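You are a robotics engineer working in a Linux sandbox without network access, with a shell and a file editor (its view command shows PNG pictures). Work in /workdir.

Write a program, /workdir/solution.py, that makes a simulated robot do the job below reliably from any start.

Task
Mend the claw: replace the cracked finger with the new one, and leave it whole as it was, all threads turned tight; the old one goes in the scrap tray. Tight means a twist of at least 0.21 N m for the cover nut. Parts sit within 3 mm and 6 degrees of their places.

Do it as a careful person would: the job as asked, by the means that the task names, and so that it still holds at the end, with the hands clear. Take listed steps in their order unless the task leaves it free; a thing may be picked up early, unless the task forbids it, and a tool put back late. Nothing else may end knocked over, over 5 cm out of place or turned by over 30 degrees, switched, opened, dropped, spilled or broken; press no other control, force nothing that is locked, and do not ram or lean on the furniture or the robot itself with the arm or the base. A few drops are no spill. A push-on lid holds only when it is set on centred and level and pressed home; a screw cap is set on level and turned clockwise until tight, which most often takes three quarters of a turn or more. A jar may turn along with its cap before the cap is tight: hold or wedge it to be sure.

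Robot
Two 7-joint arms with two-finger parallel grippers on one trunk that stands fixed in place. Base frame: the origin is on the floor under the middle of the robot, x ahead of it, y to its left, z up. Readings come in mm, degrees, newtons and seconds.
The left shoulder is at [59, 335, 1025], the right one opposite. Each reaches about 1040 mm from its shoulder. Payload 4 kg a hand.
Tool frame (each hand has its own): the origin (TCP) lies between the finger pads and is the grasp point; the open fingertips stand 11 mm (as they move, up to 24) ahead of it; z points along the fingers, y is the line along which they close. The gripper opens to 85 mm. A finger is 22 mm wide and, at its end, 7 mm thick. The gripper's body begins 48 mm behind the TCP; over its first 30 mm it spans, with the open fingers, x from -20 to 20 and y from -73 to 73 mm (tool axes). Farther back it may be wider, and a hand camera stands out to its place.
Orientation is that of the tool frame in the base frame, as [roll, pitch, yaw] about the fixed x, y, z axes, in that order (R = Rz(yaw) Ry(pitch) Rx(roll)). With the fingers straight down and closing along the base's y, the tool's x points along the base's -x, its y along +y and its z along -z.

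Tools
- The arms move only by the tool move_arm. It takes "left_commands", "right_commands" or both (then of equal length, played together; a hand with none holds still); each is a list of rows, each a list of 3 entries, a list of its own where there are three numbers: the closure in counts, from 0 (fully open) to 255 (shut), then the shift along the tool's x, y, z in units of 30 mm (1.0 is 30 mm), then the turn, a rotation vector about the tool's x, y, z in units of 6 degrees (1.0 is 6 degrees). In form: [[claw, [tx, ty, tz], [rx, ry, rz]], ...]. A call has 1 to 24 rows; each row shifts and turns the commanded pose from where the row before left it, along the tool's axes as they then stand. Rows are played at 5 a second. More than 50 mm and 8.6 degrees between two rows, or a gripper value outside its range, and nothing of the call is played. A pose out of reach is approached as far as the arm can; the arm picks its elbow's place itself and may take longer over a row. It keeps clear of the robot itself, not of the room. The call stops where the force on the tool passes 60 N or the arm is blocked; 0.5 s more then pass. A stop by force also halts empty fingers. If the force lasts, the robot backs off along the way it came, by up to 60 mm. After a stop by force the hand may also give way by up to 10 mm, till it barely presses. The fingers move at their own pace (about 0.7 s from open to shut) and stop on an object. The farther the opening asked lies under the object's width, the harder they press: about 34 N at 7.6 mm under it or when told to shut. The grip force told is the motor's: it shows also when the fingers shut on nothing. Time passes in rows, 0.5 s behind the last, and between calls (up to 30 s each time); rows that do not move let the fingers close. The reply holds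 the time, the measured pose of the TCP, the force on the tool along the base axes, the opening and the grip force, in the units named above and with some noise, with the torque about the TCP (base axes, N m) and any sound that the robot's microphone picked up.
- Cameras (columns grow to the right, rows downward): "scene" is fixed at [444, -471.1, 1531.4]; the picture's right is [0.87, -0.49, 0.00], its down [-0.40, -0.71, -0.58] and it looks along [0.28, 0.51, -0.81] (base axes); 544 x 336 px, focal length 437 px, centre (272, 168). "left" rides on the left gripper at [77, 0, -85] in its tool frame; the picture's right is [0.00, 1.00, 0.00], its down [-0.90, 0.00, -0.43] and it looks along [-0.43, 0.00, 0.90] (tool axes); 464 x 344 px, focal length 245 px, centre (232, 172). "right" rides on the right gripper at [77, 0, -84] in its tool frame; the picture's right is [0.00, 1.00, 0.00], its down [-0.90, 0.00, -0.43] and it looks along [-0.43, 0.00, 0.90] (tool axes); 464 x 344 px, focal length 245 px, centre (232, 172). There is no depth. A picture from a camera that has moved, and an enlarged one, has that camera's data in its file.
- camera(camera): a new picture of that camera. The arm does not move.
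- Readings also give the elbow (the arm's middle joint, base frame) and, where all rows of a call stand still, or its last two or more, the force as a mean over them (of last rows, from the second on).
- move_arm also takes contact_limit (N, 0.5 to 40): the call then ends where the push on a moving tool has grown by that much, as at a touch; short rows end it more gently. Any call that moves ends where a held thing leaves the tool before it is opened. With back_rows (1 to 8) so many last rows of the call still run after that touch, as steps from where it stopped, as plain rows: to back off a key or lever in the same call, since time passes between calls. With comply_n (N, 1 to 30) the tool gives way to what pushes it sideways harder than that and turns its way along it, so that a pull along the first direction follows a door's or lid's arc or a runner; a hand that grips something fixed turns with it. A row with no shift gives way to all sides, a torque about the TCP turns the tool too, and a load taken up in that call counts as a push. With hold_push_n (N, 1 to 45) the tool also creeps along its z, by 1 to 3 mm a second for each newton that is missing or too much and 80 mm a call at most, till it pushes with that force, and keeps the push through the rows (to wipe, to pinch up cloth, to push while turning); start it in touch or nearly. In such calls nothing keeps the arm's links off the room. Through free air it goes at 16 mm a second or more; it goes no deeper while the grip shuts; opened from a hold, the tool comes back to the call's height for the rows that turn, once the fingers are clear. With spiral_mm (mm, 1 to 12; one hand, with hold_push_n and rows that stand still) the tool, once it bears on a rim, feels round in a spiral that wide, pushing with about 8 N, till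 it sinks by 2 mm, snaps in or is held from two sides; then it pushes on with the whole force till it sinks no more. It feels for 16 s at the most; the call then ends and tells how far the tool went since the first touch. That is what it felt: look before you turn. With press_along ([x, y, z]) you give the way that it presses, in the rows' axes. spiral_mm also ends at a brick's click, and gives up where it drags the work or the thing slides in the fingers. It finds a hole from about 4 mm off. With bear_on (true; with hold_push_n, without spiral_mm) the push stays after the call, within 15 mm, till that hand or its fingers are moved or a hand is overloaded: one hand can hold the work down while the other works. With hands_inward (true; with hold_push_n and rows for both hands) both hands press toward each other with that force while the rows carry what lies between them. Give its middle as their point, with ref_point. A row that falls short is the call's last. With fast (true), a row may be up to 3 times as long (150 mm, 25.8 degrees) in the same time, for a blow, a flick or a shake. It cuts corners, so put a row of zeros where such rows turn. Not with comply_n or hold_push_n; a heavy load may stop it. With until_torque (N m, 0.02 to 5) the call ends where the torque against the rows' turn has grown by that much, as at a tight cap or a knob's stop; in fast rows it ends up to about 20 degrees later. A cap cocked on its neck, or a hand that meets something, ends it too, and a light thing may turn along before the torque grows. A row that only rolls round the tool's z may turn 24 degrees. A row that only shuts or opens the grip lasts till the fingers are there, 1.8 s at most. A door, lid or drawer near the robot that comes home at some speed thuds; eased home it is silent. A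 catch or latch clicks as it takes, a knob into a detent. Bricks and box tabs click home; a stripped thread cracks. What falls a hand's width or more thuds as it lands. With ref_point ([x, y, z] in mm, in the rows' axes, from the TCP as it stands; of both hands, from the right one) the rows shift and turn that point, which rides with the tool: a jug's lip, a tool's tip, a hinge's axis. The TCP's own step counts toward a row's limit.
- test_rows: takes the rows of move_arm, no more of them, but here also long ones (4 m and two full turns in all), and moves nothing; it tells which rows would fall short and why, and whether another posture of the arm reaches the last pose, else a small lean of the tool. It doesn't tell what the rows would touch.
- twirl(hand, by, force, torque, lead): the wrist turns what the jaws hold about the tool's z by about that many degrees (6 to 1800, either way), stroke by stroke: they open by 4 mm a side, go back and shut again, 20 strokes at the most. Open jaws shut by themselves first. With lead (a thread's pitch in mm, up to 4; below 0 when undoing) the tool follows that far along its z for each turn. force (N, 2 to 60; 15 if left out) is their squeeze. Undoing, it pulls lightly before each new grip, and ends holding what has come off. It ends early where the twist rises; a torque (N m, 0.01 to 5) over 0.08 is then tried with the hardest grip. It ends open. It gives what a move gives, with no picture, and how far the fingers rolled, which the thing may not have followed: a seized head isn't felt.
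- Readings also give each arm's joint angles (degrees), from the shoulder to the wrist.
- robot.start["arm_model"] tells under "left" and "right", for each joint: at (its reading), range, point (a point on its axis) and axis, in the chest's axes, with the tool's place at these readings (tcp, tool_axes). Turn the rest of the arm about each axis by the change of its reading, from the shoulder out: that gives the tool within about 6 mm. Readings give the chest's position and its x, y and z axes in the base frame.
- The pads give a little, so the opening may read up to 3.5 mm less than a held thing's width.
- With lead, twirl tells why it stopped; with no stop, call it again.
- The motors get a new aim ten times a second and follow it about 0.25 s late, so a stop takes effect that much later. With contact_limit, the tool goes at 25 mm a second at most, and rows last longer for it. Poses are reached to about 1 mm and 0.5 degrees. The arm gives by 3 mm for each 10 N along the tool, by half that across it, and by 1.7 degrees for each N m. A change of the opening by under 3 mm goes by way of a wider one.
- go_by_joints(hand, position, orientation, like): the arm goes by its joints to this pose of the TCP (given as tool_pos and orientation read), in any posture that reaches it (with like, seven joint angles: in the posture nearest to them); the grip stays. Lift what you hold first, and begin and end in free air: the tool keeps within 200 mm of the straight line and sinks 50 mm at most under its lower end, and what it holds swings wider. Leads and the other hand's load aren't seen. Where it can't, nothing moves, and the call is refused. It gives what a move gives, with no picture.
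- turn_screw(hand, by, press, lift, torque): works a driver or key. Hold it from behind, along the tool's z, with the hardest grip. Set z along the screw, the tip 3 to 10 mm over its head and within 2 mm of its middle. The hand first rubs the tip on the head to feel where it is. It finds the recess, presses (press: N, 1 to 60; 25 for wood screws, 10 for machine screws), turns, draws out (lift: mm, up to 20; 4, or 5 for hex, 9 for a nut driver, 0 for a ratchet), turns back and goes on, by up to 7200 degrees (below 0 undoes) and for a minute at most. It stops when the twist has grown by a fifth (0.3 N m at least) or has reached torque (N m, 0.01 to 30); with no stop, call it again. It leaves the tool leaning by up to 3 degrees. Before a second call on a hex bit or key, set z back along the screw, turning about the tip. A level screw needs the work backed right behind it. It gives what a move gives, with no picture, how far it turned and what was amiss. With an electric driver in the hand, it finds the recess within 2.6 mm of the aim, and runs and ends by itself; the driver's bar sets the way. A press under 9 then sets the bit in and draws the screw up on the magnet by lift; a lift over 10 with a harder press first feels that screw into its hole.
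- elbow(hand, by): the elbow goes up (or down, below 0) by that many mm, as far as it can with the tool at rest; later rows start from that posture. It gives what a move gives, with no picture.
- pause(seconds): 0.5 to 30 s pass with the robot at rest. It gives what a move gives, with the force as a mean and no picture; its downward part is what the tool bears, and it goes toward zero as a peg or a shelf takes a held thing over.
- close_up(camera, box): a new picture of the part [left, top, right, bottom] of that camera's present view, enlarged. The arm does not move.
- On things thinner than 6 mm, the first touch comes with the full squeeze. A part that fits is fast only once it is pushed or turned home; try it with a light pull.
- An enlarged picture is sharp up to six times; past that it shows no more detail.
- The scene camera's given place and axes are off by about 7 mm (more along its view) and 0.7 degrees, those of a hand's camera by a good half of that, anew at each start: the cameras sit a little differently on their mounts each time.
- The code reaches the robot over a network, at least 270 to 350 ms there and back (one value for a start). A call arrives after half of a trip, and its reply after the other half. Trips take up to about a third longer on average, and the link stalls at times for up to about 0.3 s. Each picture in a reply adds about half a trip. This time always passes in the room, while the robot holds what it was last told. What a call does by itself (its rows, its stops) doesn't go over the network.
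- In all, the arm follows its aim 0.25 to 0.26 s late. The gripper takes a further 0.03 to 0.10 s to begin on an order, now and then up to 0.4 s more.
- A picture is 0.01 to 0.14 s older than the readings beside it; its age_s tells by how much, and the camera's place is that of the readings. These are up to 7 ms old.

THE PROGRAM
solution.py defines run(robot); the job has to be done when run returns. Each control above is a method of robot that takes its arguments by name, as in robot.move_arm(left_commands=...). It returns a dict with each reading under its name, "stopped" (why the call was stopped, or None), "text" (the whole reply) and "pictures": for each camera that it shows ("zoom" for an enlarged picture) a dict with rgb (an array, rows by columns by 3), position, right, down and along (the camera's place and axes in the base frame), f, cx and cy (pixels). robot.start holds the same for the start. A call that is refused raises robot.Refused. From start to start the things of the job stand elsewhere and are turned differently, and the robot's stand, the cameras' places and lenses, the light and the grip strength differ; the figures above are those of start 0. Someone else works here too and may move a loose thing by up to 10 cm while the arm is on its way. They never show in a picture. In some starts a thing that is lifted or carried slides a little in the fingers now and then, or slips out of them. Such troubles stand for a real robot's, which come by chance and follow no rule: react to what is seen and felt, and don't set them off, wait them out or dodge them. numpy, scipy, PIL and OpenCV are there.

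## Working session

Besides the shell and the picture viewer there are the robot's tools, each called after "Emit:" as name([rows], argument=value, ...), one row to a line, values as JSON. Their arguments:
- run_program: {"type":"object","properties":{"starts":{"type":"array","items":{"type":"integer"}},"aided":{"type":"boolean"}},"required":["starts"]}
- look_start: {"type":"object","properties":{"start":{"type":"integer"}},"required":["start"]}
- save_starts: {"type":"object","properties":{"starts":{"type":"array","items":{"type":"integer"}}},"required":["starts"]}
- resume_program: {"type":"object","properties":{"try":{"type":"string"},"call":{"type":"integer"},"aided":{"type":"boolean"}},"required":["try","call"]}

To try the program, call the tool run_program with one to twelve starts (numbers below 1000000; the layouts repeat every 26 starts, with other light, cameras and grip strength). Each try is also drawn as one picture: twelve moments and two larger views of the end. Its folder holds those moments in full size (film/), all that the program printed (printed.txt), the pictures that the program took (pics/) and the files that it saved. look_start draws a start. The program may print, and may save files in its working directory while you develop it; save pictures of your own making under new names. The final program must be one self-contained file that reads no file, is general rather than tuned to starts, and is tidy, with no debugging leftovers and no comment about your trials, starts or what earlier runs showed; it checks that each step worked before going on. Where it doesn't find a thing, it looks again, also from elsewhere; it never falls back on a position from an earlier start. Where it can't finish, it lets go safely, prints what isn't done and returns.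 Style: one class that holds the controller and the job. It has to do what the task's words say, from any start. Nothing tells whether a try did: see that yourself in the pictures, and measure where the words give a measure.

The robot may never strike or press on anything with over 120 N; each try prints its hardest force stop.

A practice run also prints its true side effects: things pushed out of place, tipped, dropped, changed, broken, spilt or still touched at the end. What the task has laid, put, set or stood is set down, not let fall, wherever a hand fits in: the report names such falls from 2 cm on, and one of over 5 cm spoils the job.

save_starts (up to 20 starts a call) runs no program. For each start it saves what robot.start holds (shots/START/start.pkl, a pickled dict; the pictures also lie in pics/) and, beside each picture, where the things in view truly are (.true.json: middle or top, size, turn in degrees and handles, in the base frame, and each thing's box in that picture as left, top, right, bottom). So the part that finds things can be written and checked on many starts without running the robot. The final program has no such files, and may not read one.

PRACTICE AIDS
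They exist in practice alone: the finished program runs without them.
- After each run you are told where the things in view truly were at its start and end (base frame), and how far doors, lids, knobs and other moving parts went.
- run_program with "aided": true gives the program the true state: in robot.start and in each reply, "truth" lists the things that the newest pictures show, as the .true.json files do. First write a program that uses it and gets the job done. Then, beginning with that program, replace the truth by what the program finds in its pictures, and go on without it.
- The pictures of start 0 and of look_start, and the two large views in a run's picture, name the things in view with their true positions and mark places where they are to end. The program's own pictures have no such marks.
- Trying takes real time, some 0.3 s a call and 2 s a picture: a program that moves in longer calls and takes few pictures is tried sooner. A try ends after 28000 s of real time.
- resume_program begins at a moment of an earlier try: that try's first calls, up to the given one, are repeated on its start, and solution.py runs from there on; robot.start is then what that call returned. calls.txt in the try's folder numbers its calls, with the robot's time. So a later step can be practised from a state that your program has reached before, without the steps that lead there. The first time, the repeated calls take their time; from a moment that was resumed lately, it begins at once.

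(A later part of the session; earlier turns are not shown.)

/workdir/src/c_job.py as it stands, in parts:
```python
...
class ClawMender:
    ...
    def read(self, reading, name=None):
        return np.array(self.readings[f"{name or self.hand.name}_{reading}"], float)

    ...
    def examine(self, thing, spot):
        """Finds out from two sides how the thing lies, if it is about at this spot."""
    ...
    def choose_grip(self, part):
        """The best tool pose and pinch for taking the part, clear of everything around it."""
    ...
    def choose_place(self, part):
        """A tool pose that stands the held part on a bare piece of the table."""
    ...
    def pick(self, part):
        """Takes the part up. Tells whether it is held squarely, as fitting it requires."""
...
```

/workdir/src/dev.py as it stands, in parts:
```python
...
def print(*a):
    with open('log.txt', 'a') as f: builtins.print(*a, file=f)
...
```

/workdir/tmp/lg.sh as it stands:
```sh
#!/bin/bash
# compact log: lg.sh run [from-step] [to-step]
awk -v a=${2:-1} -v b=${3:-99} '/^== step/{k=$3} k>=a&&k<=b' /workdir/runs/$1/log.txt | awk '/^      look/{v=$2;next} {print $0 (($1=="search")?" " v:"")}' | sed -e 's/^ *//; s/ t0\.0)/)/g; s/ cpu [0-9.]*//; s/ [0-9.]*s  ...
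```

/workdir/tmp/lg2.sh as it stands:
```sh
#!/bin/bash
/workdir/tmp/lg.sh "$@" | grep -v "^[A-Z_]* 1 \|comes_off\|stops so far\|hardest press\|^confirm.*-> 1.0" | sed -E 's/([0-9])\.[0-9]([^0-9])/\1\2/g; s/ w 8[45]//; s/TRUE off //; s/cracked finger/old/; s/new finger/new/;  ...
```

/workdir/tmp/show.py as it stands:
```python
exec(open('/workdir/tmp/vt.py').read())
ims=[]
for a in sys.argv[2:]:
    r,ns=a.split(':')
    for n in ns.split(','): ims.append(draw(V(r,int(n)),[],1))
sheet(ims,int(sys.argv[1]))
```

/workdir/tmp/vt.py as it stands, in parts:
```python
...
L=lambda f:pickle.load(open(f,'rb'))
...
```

Emit:
run_program(starts=[1,3,22,7], aided=true)

```text
start 1: the program ran to its end; ended at 858 s after 386 calls; force stops 0; side effects: none; picture: runs/016_start1/film.png
truly, at the start (base frame, mm): blue finger middle [587.0, 364.0, 772.0], turned -45.0 degrees; new finger middle [465.0, 427.0, 748.0], turned -53.0 degrees; claw cover middle [614.0, 416.0, 807.0], turned -45.0 degrees; cover nut middle [584.0, 465.0, 809.0], turned -45.0 degrees; cover nut middle [663.0, 386.0, 809.0], turned -45.0 degrees; cracked finger middle [563.0, 390.0, 772.0], turned -45.0 degrees; scrap top [783.0, 274.0, 744.0], turned -45.0 degrees; leaflet middle [674.0, 608.0, 873.0], turned -42.0 degrees
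truly, at the end (base frame, mm): pinion middle [616.0, 446.0, 772.0], turned -24.0 degrees; blue finger middle [591.0, 360.0, 772.0], turned -38.0 degrees; new finger middle [542.0, 331.0, 761.0], turned 140.0 degrees; brass collar middle [591.0, 421.0, 788.0], turned -51.0 degrees; brass collar middle [619.0, 393.0, 788.0], turned -38.0 degrees; claw cover middle [614.0, 416.0, 807.0], turned -45.0 degrees; cover nut middle [584.0, 465.0, 809.0], turned -45.0 degrees; cover nut middle [663.0, 386.0, 809.0], turned -45.0 degrees; cracked finger middle [560.0, 393.0, 772.0], turned -51.0 degrees; scrap top [783.0, 274.0, 744.0], turned -45.0 degrees; door lever middle [12.0, 609.0, 1021.0], turned to -0.0 degrees (shut 0.0, open 40.0); leaflet middle [674.0, 608.0, 873.0], turned -42.0 degrees
truly, parts that move: door lever turns from 0 (shut) to 40 (open) degrees: -0 at the start, -0 to -0 on the way, -0 at the end

start 3: the program ran to its end; ended at 1425 s after 437 calls; force stops 0; side effects: none; picture: runs/016_start3/film.png
truly, at the start (base frame, mm): blue finger middle [622.0, -58.0, 772.0], turned -90.0 degrees; new finger middle [646.0, 91.0, 748.0], turned -47.0 degrees; brass collar middle [666.0, -20.0, 788.0], turned -90.0 degrees; brass collar middle [666.0, -60.0, 788.0], turned -90.0 degrees; claw cover middle [679.0, -40.0, 807.0], turned -90.0 degrees; cover nut middle [692.0, 16.0, 809.0], turned -90.0 degrees; cover nut middle [692.0, -96.0, 809.0], turned -90.0 degrees; cracked finger middle [624.0, -23.0, 772.0], turned -90.0 degrees; scrap top [698.0, -260.0, 744.0], turned -90.0 degrees; scrap tray middle [698.0, -260.0, 752.0], turned -90.0 degrees; purple t-shirt middle [662.0, -504.0, 764.0], its own corners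 (two of the hem, then the upper outer ends) [[594.0, -515.0, 741.0], [619.0, -512.0, 742.0], [695.0, -549.0, 741.0], [587.0, -395.0, 741.0]], the middle of its top edge [708.0, -454.0, 742.0], 20% lying open
truly, at the end (base frame, mm): pinion middle [701.0, -20.0, 772.0], turned -71.0 degrees; blue finger middle [622.0, -58.0, 772.0], turned -89.0 degrees; new finger middle [646.0, 91.0, 748.0], turned -47.0 degrees; brass collar middle [666.0, -20.0, 788.0], turned -90.0 degrees; brass collar middle [666.0, -60.0, 788.0], turned -82.0 degrees; claw cover middle [688.0, -22.0, 803.0], turned -56.0 degrees; cover nut middle [577.0, 150.0, 748.0], turned -68.0 degrees; cover nut middle [556.0, -137.0, 748.0], turned -59.0 degrees; cracked finger middle [624.0, -23.0, 772.0], turned -90.0 degrees; scrap top [698.0, -260.0, 744.0], turned -90.0 degrees; scrap tray middle [698.0, -260.0, 752.0], turned -90.0 degrees; door middle [100.0, 522.0, 999.0], turned to 0.0 degrees (shut 0.0, open 100.0)
truly, parts that move: door turns from 0 (shut) to 100 (open) degrees: 0 at the start, 0 to 0 on the way, 0 at the end

start 22: the program ran to its end; ended at 259 s after 110 calls; force stops 0; side effects: none; picture: runs/016_start22/film.png
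truly, at the start (base frame, mm): blue finger middle [399.0, -551.0, 772.0], turned -135.0 degrees; new finger middle [614.0, -467.0, 748.0], turned -20.0 degrees; brass collar middle [428.0, -584.0, 788.0], turned -135.0 degrees; claw cover middle [452.0, -579.0, 807.0], turned -135.0 degrees; cover nut middle [501.0, -549.0, 809.0], turned -135.0 degrees; cover nut middle [421.0, -628.0, 809.0], turned -135.0 degrees; cracked finger middle [425.0, -528.0, 772.0], turned -135.0 degrees; scrap top [386.0, -692.0, 744.0], turned 44.0 degrees; door lever middle [644.0, 24.0, 1021.0], turned to -0.0 degrees (shut 0.0, open 40.0); door middle [440.0, 228.0, 999.0], turned to 0.0 degrees (shut 0.0, open 100.0); scrap tray middle [386.0, -692.0, 752.0], turned 44.0 degrees
truly, at the end (base frame, mm): pinion middle [482.0, -581.0, 772.0], turned -120.0 degrees; blue finger middle [399.0, -551.0, 772.0], turned -135.0 degrees; new finger middle [512.0, -416.0, 748.0], turned -171.0 degrees; brass collar middle [428.0, -584.0, 788.0], turned -135.0 degrees; claw cover middle [452.0, -579.0, 807.0], turned -135.0 degrees; cover nut middle [501.0, -549.0, 809.0], turned -135.0 degrees; cover nut middle [421.0, -628.0, 809.0], turned -135.0 degrees; cracked finger middle [425.0, -528.0, 772.0], turned -134.0 degrees; scrap top [386.0, -692.0, 744.0], turned 44.0 degrees; door middle [440.0, 228.0, 999.0], turned to -0.0 degrees (shut 0.0, open 100.0); door lever middle [644.0, 24.0, 1021.0], turned to -0.0 degrees (shut 0.0, open 40.0); scrap tray middle [386.0, -692.0, 752.0], turned 44.0 degrees
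truly, parts that move: door lever turns from 0 (shut) to 40 (open) degrees: -0 at the start, -0 to -0 on the way, -0 at the end; door turns from 0 (shut) to 100 (open) degrees: 0 at the start, 0 to 0 on the way, -0 at the end

start 7: the program ran to its end; ended at 732 s after 295 calls; force stops 0; side effects: none; picture: runs/016_start7/film.png
truly, at the start (base frame, mm): pinion middle [701.0, -20.0, 772.0], turned -75.0 degrees; blue finger middle [622.0, -58.0, 772.0], turned -90.0 degrees; new finger middle [677.0, 114.0, 748.0], turned 26.0 degrees; brass collar middle [666.0, -20.0, 788.0], turned -90.0 degrees; brass collar middle [666.0, -60.0, 788.0], turned -90.0 degrees; claw cover middle [679.0, -40.0, 807.0], turned -90.0 degrees; cover nut middle [692.0, 16.0, 809.0], turned -90.0 degrees; cover nut middle [692.0, -96.0, 809.0], turned -90.0 degrees; cracked finger middle [624.0, -23.0, 772.0], turned -90.0 degrees; scrap top [698.0, -260.0, 744.0], turned -90.0 degrees; door lever middle [389.0, 522.0, 1021.0], turned to -0.0 degrees (shut 0.0, open 40.0); scrap tray middle [698.0, -260.0, 752.0], turned -90.0 degrees; purple t-shirt middle [662.0, -504.0, 764.0], its own corners (two of the hem, then the upper outer ends) [[594.0, -515.0, 741.0], [619.0, -512.0, 742.0], [695.0, -549.0, 741.0], [587.0, -395.0, 741.0]], the middle of its top edge [708.0, -454.0, 742.0], 20% lying open
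truly, at the end (base frame, mm): pinion middle [701.0, -20.0, 772.0], turned -75.0 degrees; blue finger middle [622.0, -58.0, 772.0], turned -90.0 degrees; new finger middle [602.0, -168.0, 748.0], turned -120.0 degrees; brass collar middle [666.0, -20.0, 788.0], turned -92.0 degrees; brass collar middle [666.0, -60.0, 788.0], turned -89.0 degrees; claw cover middle [679.0, -40.0, 807.0], turned -90.0 degrees; cover nut middle [692.0, 16.0, 809.0], turned -90.0 degrees; cover nut middle [692.0, -96.0, 809.0], turned -90.0 degrees; cracked finger middle [624.0, -21.0, 772.0], turned -92.0 degrees; scrap top [698.0, -261.0, 744.0], turned -90.0 degrees; door lever middle [389.0, 522.0, 1021.0], turned to -0.0 degrees (shut 0.0, open 40.0); scrap tray middle [698.0, -261.0, 752.0], turned -90.0 degrees; door middle [100.0, 522.0, 999.0], turned to 0.0 degrees (shut 0.0, open 100.0)
truly, parts that move: door lever turns from 0 (shut) to 40 (open) degrees: -0 at the start, -0 to -0 on the way, -0 at the end; door turns from 0 (shut) to 100 (open) degrees: 0 at the start, 0 to 0 on the way, 0 at the end
```

```bash
cd /workdir; cat > tmp/lg3.sh <<'E'
#!/bin/bash
/workdir/tmp/lg2.sh "$@" | grep -v "^choose_place.*t1[78]\|^choose_grip.*t180) 0\|^pick.*-> 1\|^set_down\|heard: thud\|^swing" | awk '/^examine.*-> 0/{n++; if(n>2) next} !/^examine.*-> 0|not found/{n=0} {print}' | sed -E 's/INJECTED //; s/Setback: the //; s/ t[0-9]+ -> / /; s/choose_//; s/examine/ex/; s/\. / /g' | uniq | cut -c1-120
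E
chmod +x tmp/lg3.sh; for r in 1 22 7 3; do echo "### $r"; tmp/lg3.sh 016_start$r | grep -v "^height\|^measure\|^find\|tray\|== step\|Not done" | head -52; done
```

```text
### 1
ex l new 1 (-43 109 0 y-8) [ 0 -0 0] y -8 t 0 S 0.57 v015
DROP new (-34 23 87 y-6 t0)
ex l new 1 (-77 121 16 y27 t178) [ 1 -0 -0] y -152 t 180 S 0.63 v020
pick l new 0 (-76 120 62 y27 t179) w 14 [-2 0 -0] y -153 t 180
turn_over l new t170 (-11 -156 115 y-3) w 14 [-1 1 -1] y -2 t 0
FIXED
DROP new (-43 23 84 y-23)
ex l new 1 (-21 122 0 y20) [ 0 -1 0] y 20 t 0 S 0.58 v026
FIXED
DROP new (-16 10 88 y-2 t0)
ex l new 1 (-34 6 34 y11 t28) [ 0 -0 0 ] y 19 t 29 S 0.54 v031
grip l new (-113 -20 31 y18 t156) 4
Setback: something is in the way of the new.
ex l new 1 (-34 6 33 y11 t28) [ 0 -0 0] y 19 t 29 S 0.54 v034
grip l new (-122 -19 32 y18 t152) 4
Setback: something is in the way of the new.
ex l new 1 (-35 7 34 y11 t27) [ 0 -0 -0] y 18 t 28 S 0.55 v037
grip l new (-127 -14 27 y18 t140) 4
pick l new 0 (-38 14 79 y18 t19) w 14 [ 0 -2 1] y 17 t 22
place l new (-80 210 24 y22 t159)
FIXED
DROP new (-45 20 86 y21 t0)
ex l new 1 (-39 10 32 y17 t24) [ 0 -0 -0] y 23 t 25 S 0.52 v042
grip l new (-121 -21 31 y22 t163) 4
Setback: something is in the way of the new.
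ex l new 1 (-39 9 33 y17 t25) [ 0 -0 -0] y 23 t 25 S 0.51 v045
grip l new (-116 -25 33 y22 t156) 4
Setback: something is in the way of the new.
ex l new 1 (-39 10 33 y17 t25) [ 0 -0 -0] y 23 t 25 S 0.52 v048
grip l new (-126 -19 29 y22 t155) 4
pick l new 0 (-40 18 77 y23 t18) w 14 [ 1 -4 1] y 22 t 20
FIXED
DROP new (-0 -47 87 y-24 t0)
ex l new 1 (-14 -38 54 y-43 t81) [ 0 -0 -0] y 26 t 81 S 0.56 v053
grip l new (-49 -6 62 y-48 t168) 1
pick l new 0 (-13 -37 99 y-41 t78) w 15 [1 0 0 ] y 27 t 81
turn_over l new t611 (-18 -142 100 y3) w 14 [-1 0 -2] y 5 t 1
FIXED
DROP new (-6 23 86 y-19 t0)
ex l new 1 (-32 47 33 y-28 t34) [ 0 -0 0] y -39 t 36 S 0.57 v059
grip l new (-66 85 38 y-35 t156) 0
pick l new 0 (-32 46 79 y-29 t30) w 14 [-0 -0 0 ] y -40 t 31
place l new (-0 200 25 y-37 t161)
ex l new 1 (31 164 0 y-48) [ 0 -0 0] y -48 t 0 S 0.56 v062
FIXED
DROP new (-55 16 87 y18 t0)
ex l new 1 (-58 -8 37 y4 t168) [ 0 -1 -0] y -175 t 168 S 0.54 v067
Setback: something is in the way of the new.
ex l new 1 (-58 -8 38 y4 t167) [ 0 -1 -0] y -175 t 168 S 0.47 v070
grip l new (-113 -19 37 y1 t155) 0
Setback: something is in the way of the new.
ex l new 1 (-58 -8 38 y4 t167) [ 0 -1 -0] y -175 t 168 S 0.54 v073
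### 22
ex r new 1 (28 231 0 y115) [-0 -1 0] y 115 t 0 S 0.57 v015
DROP new (-16 55 87 y15 t0)
ex r new 1 (-17 153 16 y0 t178) [-0 -1 0] y -180 t 180 S 0.50 v020
pick r new 0 (-16 154 61 y-0 t179) w 14 [ 0 -0 0] y -178 t 180
! the left upper arm leant on something, up to 31 N
! the arm was blocked (upper arm on something outside)
! the left upper arm leant on something, up to 57 N
! the arm was blocked
Setback: a move was the arm was blocked
! the left upper arm leant on something, up to 52 N
! the arm was blocked (upper arm on something outside)
! the left upper arm leant on something, up to 36 N
! the left upper arm leant on something, up to 22 N
! the arm was blocked
Setback: a move was the arm was blocked
! the left upper arm leant on something, up to 59 N
! the arm was blocked (upper arm on something outside)
! the left upper arm leant on something, up to 29 N
! the left upper arm leant on something, up to 28 N
Setback: a move was the arm was blocked (upper arm on something outside)
! the left upper arm leant on something, up to 57 N
! the arm was blocked (upper arm on something outside)
! the left upper arm leant on something, up to 32 N
! the left upper arm leant on something, up to 31 N
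Setback: a move was the arm was blocked (upper arm on something outside)
! the left upper arm leant on something, up to 65 N
! the arm was blocked (upper arm on something outside)
! the left upper arm leant on something, up to 37 N
Setback: a move was the arm was blocked (upper arm on something outside)
! the left upper arm leant on something, up to 15 N
! the left upper arm leant on something, up to 13 N
turn_over r new t247 (-10 142 111 y-18) w 14 [-0 -0 -3] y -20 t 1
### 7
ex l new 1 (-8 190 0 y116) [-1 0 0] y 116 t 0 S 0.59 v022
DROP new (-36 16 86 y28 t0)
ex r new 1 (-43 18 40 y33 t0) [0 0 0 ] y 33 t 0 S 0.54 v027
FIXED
DROP new (-30 21 87 y-22 t0)
ex l new 1 (-35 39 33 y-32 t36) [-0 0 0] y -43 t 37 S 0.58 v032
grip l new (-66 79 38 y-39 t156) 0
pick l new 0 (-37 38 77 y-34 t30) w 15 [0 0 1] y -42 t 32
place l new (-80 130 25 y-92 t161)
FIXED
DROP new (-2 11 87 y22 t0)
ex r new 1 (-57 -72 26 y-99 t96) [ -0 -3 -13] y -179 t 93 S 0.49 v037
grip l new (-42 -26 68 y-95 t180) 1
pick l new 0 (-55 -72 68 y-95 t89) w 16 [ 0 -4 -13] y 177 t 91
confirm l new 0 (-10 188 114 y38) w 27 [ 1 15 0] y -150 t 0
fingers missed the new.
ex l new 1 (-153 242 0 y169) [ 0 -0 0] y 169 t 0 S 0.58 v041
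pick l new 0 (-154 242 46 y169) w 14 [-0 -0 1 ] y 169 t 0
FIXED
DROP new (-8 -21 87 y-27 t0)
ex r new 1 (-38 -8 41 y-63 t1) [ 1 1 -0] y -64 t 0 S 0.57 v048
pick l new 0 (-38 -8 88 y-63 t1) w 14 [ 0 1 -1] y -64 t 0
FIXED
DROP new (-50 -23 87 y-12 t0)
ex r new 0 (-50 -23 87 y-12 t0) [ -5 21 -69] y -86 t 90 S 0.32 v053
ex r new 0 (-50 -23 87 y-12 t0) [ -5 21 -69] y -86 t 90 S 0.26 v056
ex r new 1 (-26 19 27 y4 t91) [-31 -3 8] y -86 t 90 S 0.51 v061
grip l new (-126 2 26 y5 t125) 5
pick l new 0 (-26 20 71 y4 t90) w 15 [-32 -3 7] y -86 t 90
place l new (-80 280 38 y-2 t133)
ex l new 1 (-9 268 18 y-2 t90) [-0 0 -0] y -92 t 90 S 0.52 v064
grip l new (-58 278 26 y-2 t180) 1
pick l new 0 (-10 268 63 y-2 t89) w 16 [-0 -0 -0] y -89 t 90
! right hand out of reach, approached as far as the arm can: row 11 (row 11: joint 4 at its end (1 is at the shoulder); 
! right hand out of reach, approached as far as the arm can: row 1 (row 1: joint 4 at its end (1 is at the shoulder); sh
! right hand out of reach, approached as far as the arm can: row 3 (row 3: joint 4 at its end (1 is at the shoulder); sh
turn_over l new t676 (-22 181 119 y40) w 14 [-0 -0 -0 ] y 42 t 0
FIXED
DROP new (14 0 85 y30)
! right hand out of reach, approached as far as the arm can: row 13 (row 13: joint 6, 7 at its end (1 is at the shoulder
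arm did not get where it was sent.
! right hand out of reach, approached as far as the arm can: row 1 (row 1: joint 6, 7 at its end (1 is at the shoulder);
arm did not get where it was sent.
! right hand out of reach, approached as far as the arm can: row 1 (row 1: joint 6, 7 at its end (1 is at the shoulder);
arm did not get where it was sent.
! right hand out of reach, approached as far as the arm can: row 1 (row 1: joint 6, 7 at its end (1 is at the shoulder);
arm did not get where it was sent.
### 3
ex l new 1 (8 161 0 y42) [-0 0 0] y 43 t 0 S 0.58 v022
DROP cover (-12 -30 87 y25 t0)
ex r cover 1 (-66 -108 0 y51) [-0 -0 -0] y 52 t 0 S 0.66 v027
FIXED
DROP cover (26 32 88 y-157 t0)
ex l cover 0 (26 32 88 y-157 t0) [ 69 -47 -64] y -116 t 22 S 0.32 v032
ex r cover 1 (87 -4 28 y-119 t21) [-0 -0 -0] y -116 t 22 S 0.55 v035
grip r cover (76 -31 57 y-29 t168) 0
pick r cover 0 (87 -4 74 y-119 t22) w 12 [ 0 0 -0] y -116 t 22
place r cover (-10 -120 34 y-3 t161)
! the held thing left the tool
ex r cover 1 (-0 -97 0 y-94) [-0 -0 -0] y -95 t 0 S 0.71 v040
grip r cover (-13 -119 36 y-4 t155) 0
pick r cover 0 (0 -99 45 y-94) w 12 [-0 0 0] y -94 t 0
place r cover (0 -120 36 y-3 t154)
FIXED
DROP cover (-13 2 86 y19 t0)
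ex r cover 0 (-13 2 86 y19 t0) [ 22 11 -33] y 34 t 35 S 0.15 v047
ex l cover 0 (-13 2 86 y19 t0) [ 24 11 -33] y 34 t 35 S 0.14 v051
cover was not found.
```

```bash
cd /workdir && python - <<'E'
exec(open('/workdir/tmp/vt.py').read())
s=L('shots/22/start.pkl')
for h in('left','right'):
    m=s['arm_model'][h]; print(h,{k:np.array(v).round(2).tolist() for k,v in m.items()})
for k in (0,1,11,22,7):
    s=L(f'shots/{k}/start.pkl'); print(k,[(s[h+'_tool_pos'],s[h+'_joint angles'],s[h+'_elbow']) for h in('left','right')])
E
sed -n 70,76p runs/016_start22/calls.txt | cut -c1-200; grep -n "joint 4 at" runs/016_start7/log.txt | cut -c1-200;  tmp/lg3.sh 016_start1 | tail -8; python tmp/show.py 4 016_start1:31,70 016_start7:36,37,60,61 016_start3:45,46
```

```text
70 157.6 s move_arm
71 158.6 s move_arm
72 160.5 s move_arm
73 162.3 s move_arm
74 167.1 s move_arm
75 168.2 s move_arm
76 172.3 s move_arm
183:      ! right hand out of reach, approached as far as the arm can: row 11 (row 11: joint 4 at its end (1 is at the shoulder); short by 24.0 mm and 6.0 degrees)
184:      ! right hand out of reach, approached as far as the arm can: row 1 (row 1: joint 4 at its end (1 is at the shoulder); short by 19.0 mm and 5.0 degrees)
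188:      ! right hand out of reach, approached as far as the arm can: row 3 (row 3: joint 4 at its end (1 is at the shoulder); short by 8.0 mm and 2.0 degrees)
grip l new (-117 -19 34 y1 t140) 0
Setback: something is in the way of the new.
ex l new 1 (-58 -8 37 y4 t168) [ 0 -1 -0] y -175 t 168 S 0.46 v076
grip l new (-108 -23 36 y1 t163) 0
Setback: something is in the way of the new.
== step 2 t 853.5
== step 3 t 855.0
Not done: find the claw, the tray and the new; take the first nut off; take the second nut off; take the cover off; takeTraceback (most recent call last):
  File "<stdin>", line 4, in <module>
numpy._core._exceptions._UFuncOutputCastingError: Cannot cast ufunc 'multiply' output from dtype('float64') to dtype('bool') with casting rule 'same_kind'
```

View /workdir/tmp/v.png

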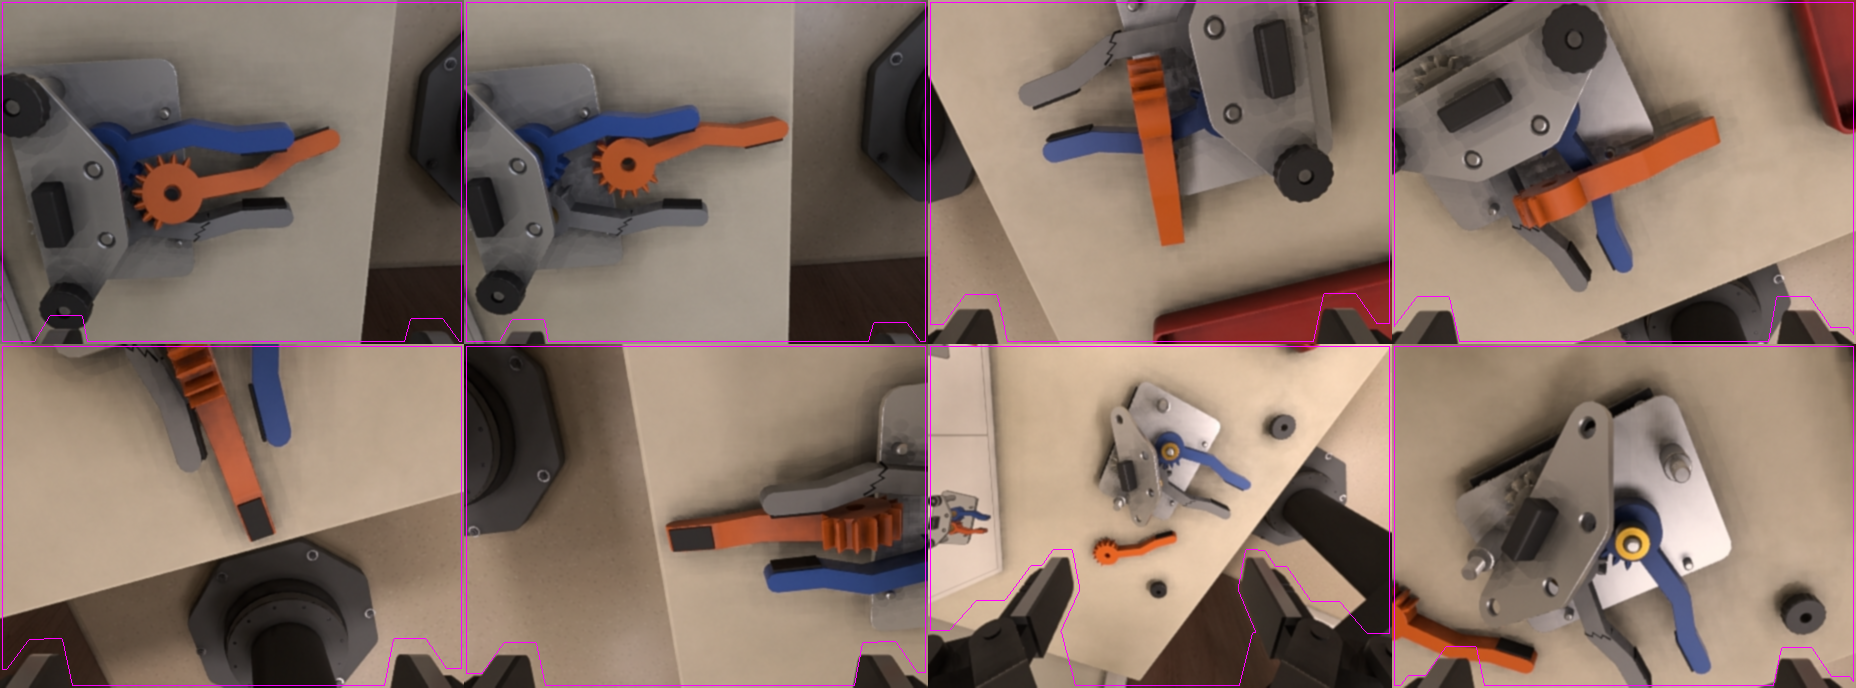

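```bash
cd /workdir
python - <<'E'
exec(open('/workdir/tmp/vt.py').read())
s=L('shots/22/start.pkl')
for h in('left',):
    m=s['arm_model'][h]; print(h,m)
print(s['arm_model']['right']['at'],s['arm_model']['right']['axis'])
for k in (0,1,11,22,7):
    s=L(f'shots/{k}/start.pkl'); print(k,[(s[h+'_tool_pos'],s[h+'_joint angles'],s[h+'_elbow']) for h in('left','right')])
E
```

```text
left {'at': [47.35, 36.92, 4.44, 44.65, -2.7, 98.5, 135.81], 'range': [[-175.0, 175.0], [-126.0, 126.0], [-175.0, 175.0], [2.0, 145.0], [-175.0, 175.0], [-117.0, 117.0], [-175.0, 175.0]], 'point': [[60.0, 330.0, -128.4], [64.0, 333.6, 0.0], [154.3, 245.0, 168.2], [235.5, 147.5, 336.1], [378.9, -0.8, 366.6], [453.9, -74.0, 382.3], [453.7, -74.1, 214.8]], 'axis': [[0.0, 0.0, -1.0], [0.7355, 0.6775, 0.0], [0.407, -0.4418, 0.7995], [0.6913, 0.721, 0.0465], [0.7091, -0.6894, 0.1479], [0.6971, 0.717, 0.0], [0.0001, 0.0, -1.0]], 'slides': [False, False, False, False, False, False, False], 'tcp': [453.8, -74.1, 72.8], 'tool_axes': [[-1.0, 0.0001, 0.0], [0.0001, 1.0, 0.0], [0.0001, 0.0, -1.0]]}
[-18.81, 15.04, 28.03, 78.26, -7.01, 88.4, -133.79] [[0.0, 0.0, 1.0], [0.3224, 0.9466, 0.0], [-0.2457, 0.0837, -0.9657], [0.7142, 0.6893, -0.1219], [-0.6917, 0.7216, 0.0278], [0.7219, 0.692, 0.0001], [-0.0001, 0.0001, 1.0]]
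0 [([504.5, 201.9, 1022.7], [-8.7, 27.0, -38.8, 82.0, 17.0, 76.9, 149.1], [241.5, 362.6, 1401.4]), ([419.0, -189.2, 1067.1], [-14.0, 15.5, -46.0, 89.6, 11.2, 79.7, 147.0], [164.7, -362.7, 1432.0])]
1 [([485.3, 538.7, 1043.6], [0.3, 26.2, 42.6, 78.8, -17.6, 81.7, -138.1], [251.1, 335.7, 1399.6]), ([498.8, -335.3, 1043.5], [-34.8, 26.8, -53.2, 83.4, 21.4, 80.5, 161.1], [207.1, -442.6, 1403.8])]
11 [([540.9, -50.2, 1086.3], [37.1, 47.8, -4.9, 26.0, 3.8, 106.2, 140.7], [311.4, 146.5, 1306.9]), ([375.2, -523.0, 1100.8], [-9.0, 7.7, 26.7, 88.7, -3.5, 84.4, -144.2], [116.7, -346.8, 1440.7])]
22 [([453.7, -74.3, 1097.5], [47.3, 36.9, 4.4, 44.7, -2.7, 98.5, 135.8], [235.8, 147.3, 1359.6]), ([386.3, -594.1, 1111.4], [-18.8, 15.0, 28.0, 78.3, -7.0, 88.4, -133.8], [162.9, -369.4, 1428.9])]
7 [([422.0, 182.5, 1064.4], [-2.6, 13.8, -31.5, 89.5, 7.3, 78.8, 150.4], [156.2, 339.0, 1434.6]), ([487.4, -240.9, 1050.1], [-27.7, 30.9, -65.5, 82.8, 28.0, 84.0, 142.4], [244.4, -436.4, 1391.6])]
```

```bash
cd /workdir && ls && wc -l src/*.py
```

```text
pics
runs
shots
solution.py
src
start0
tmp
  255 src/a_shapes.py
  361 src/b_pictures.py
  889 src/c_job.py
  104 src/dev.py
 1609 total
```

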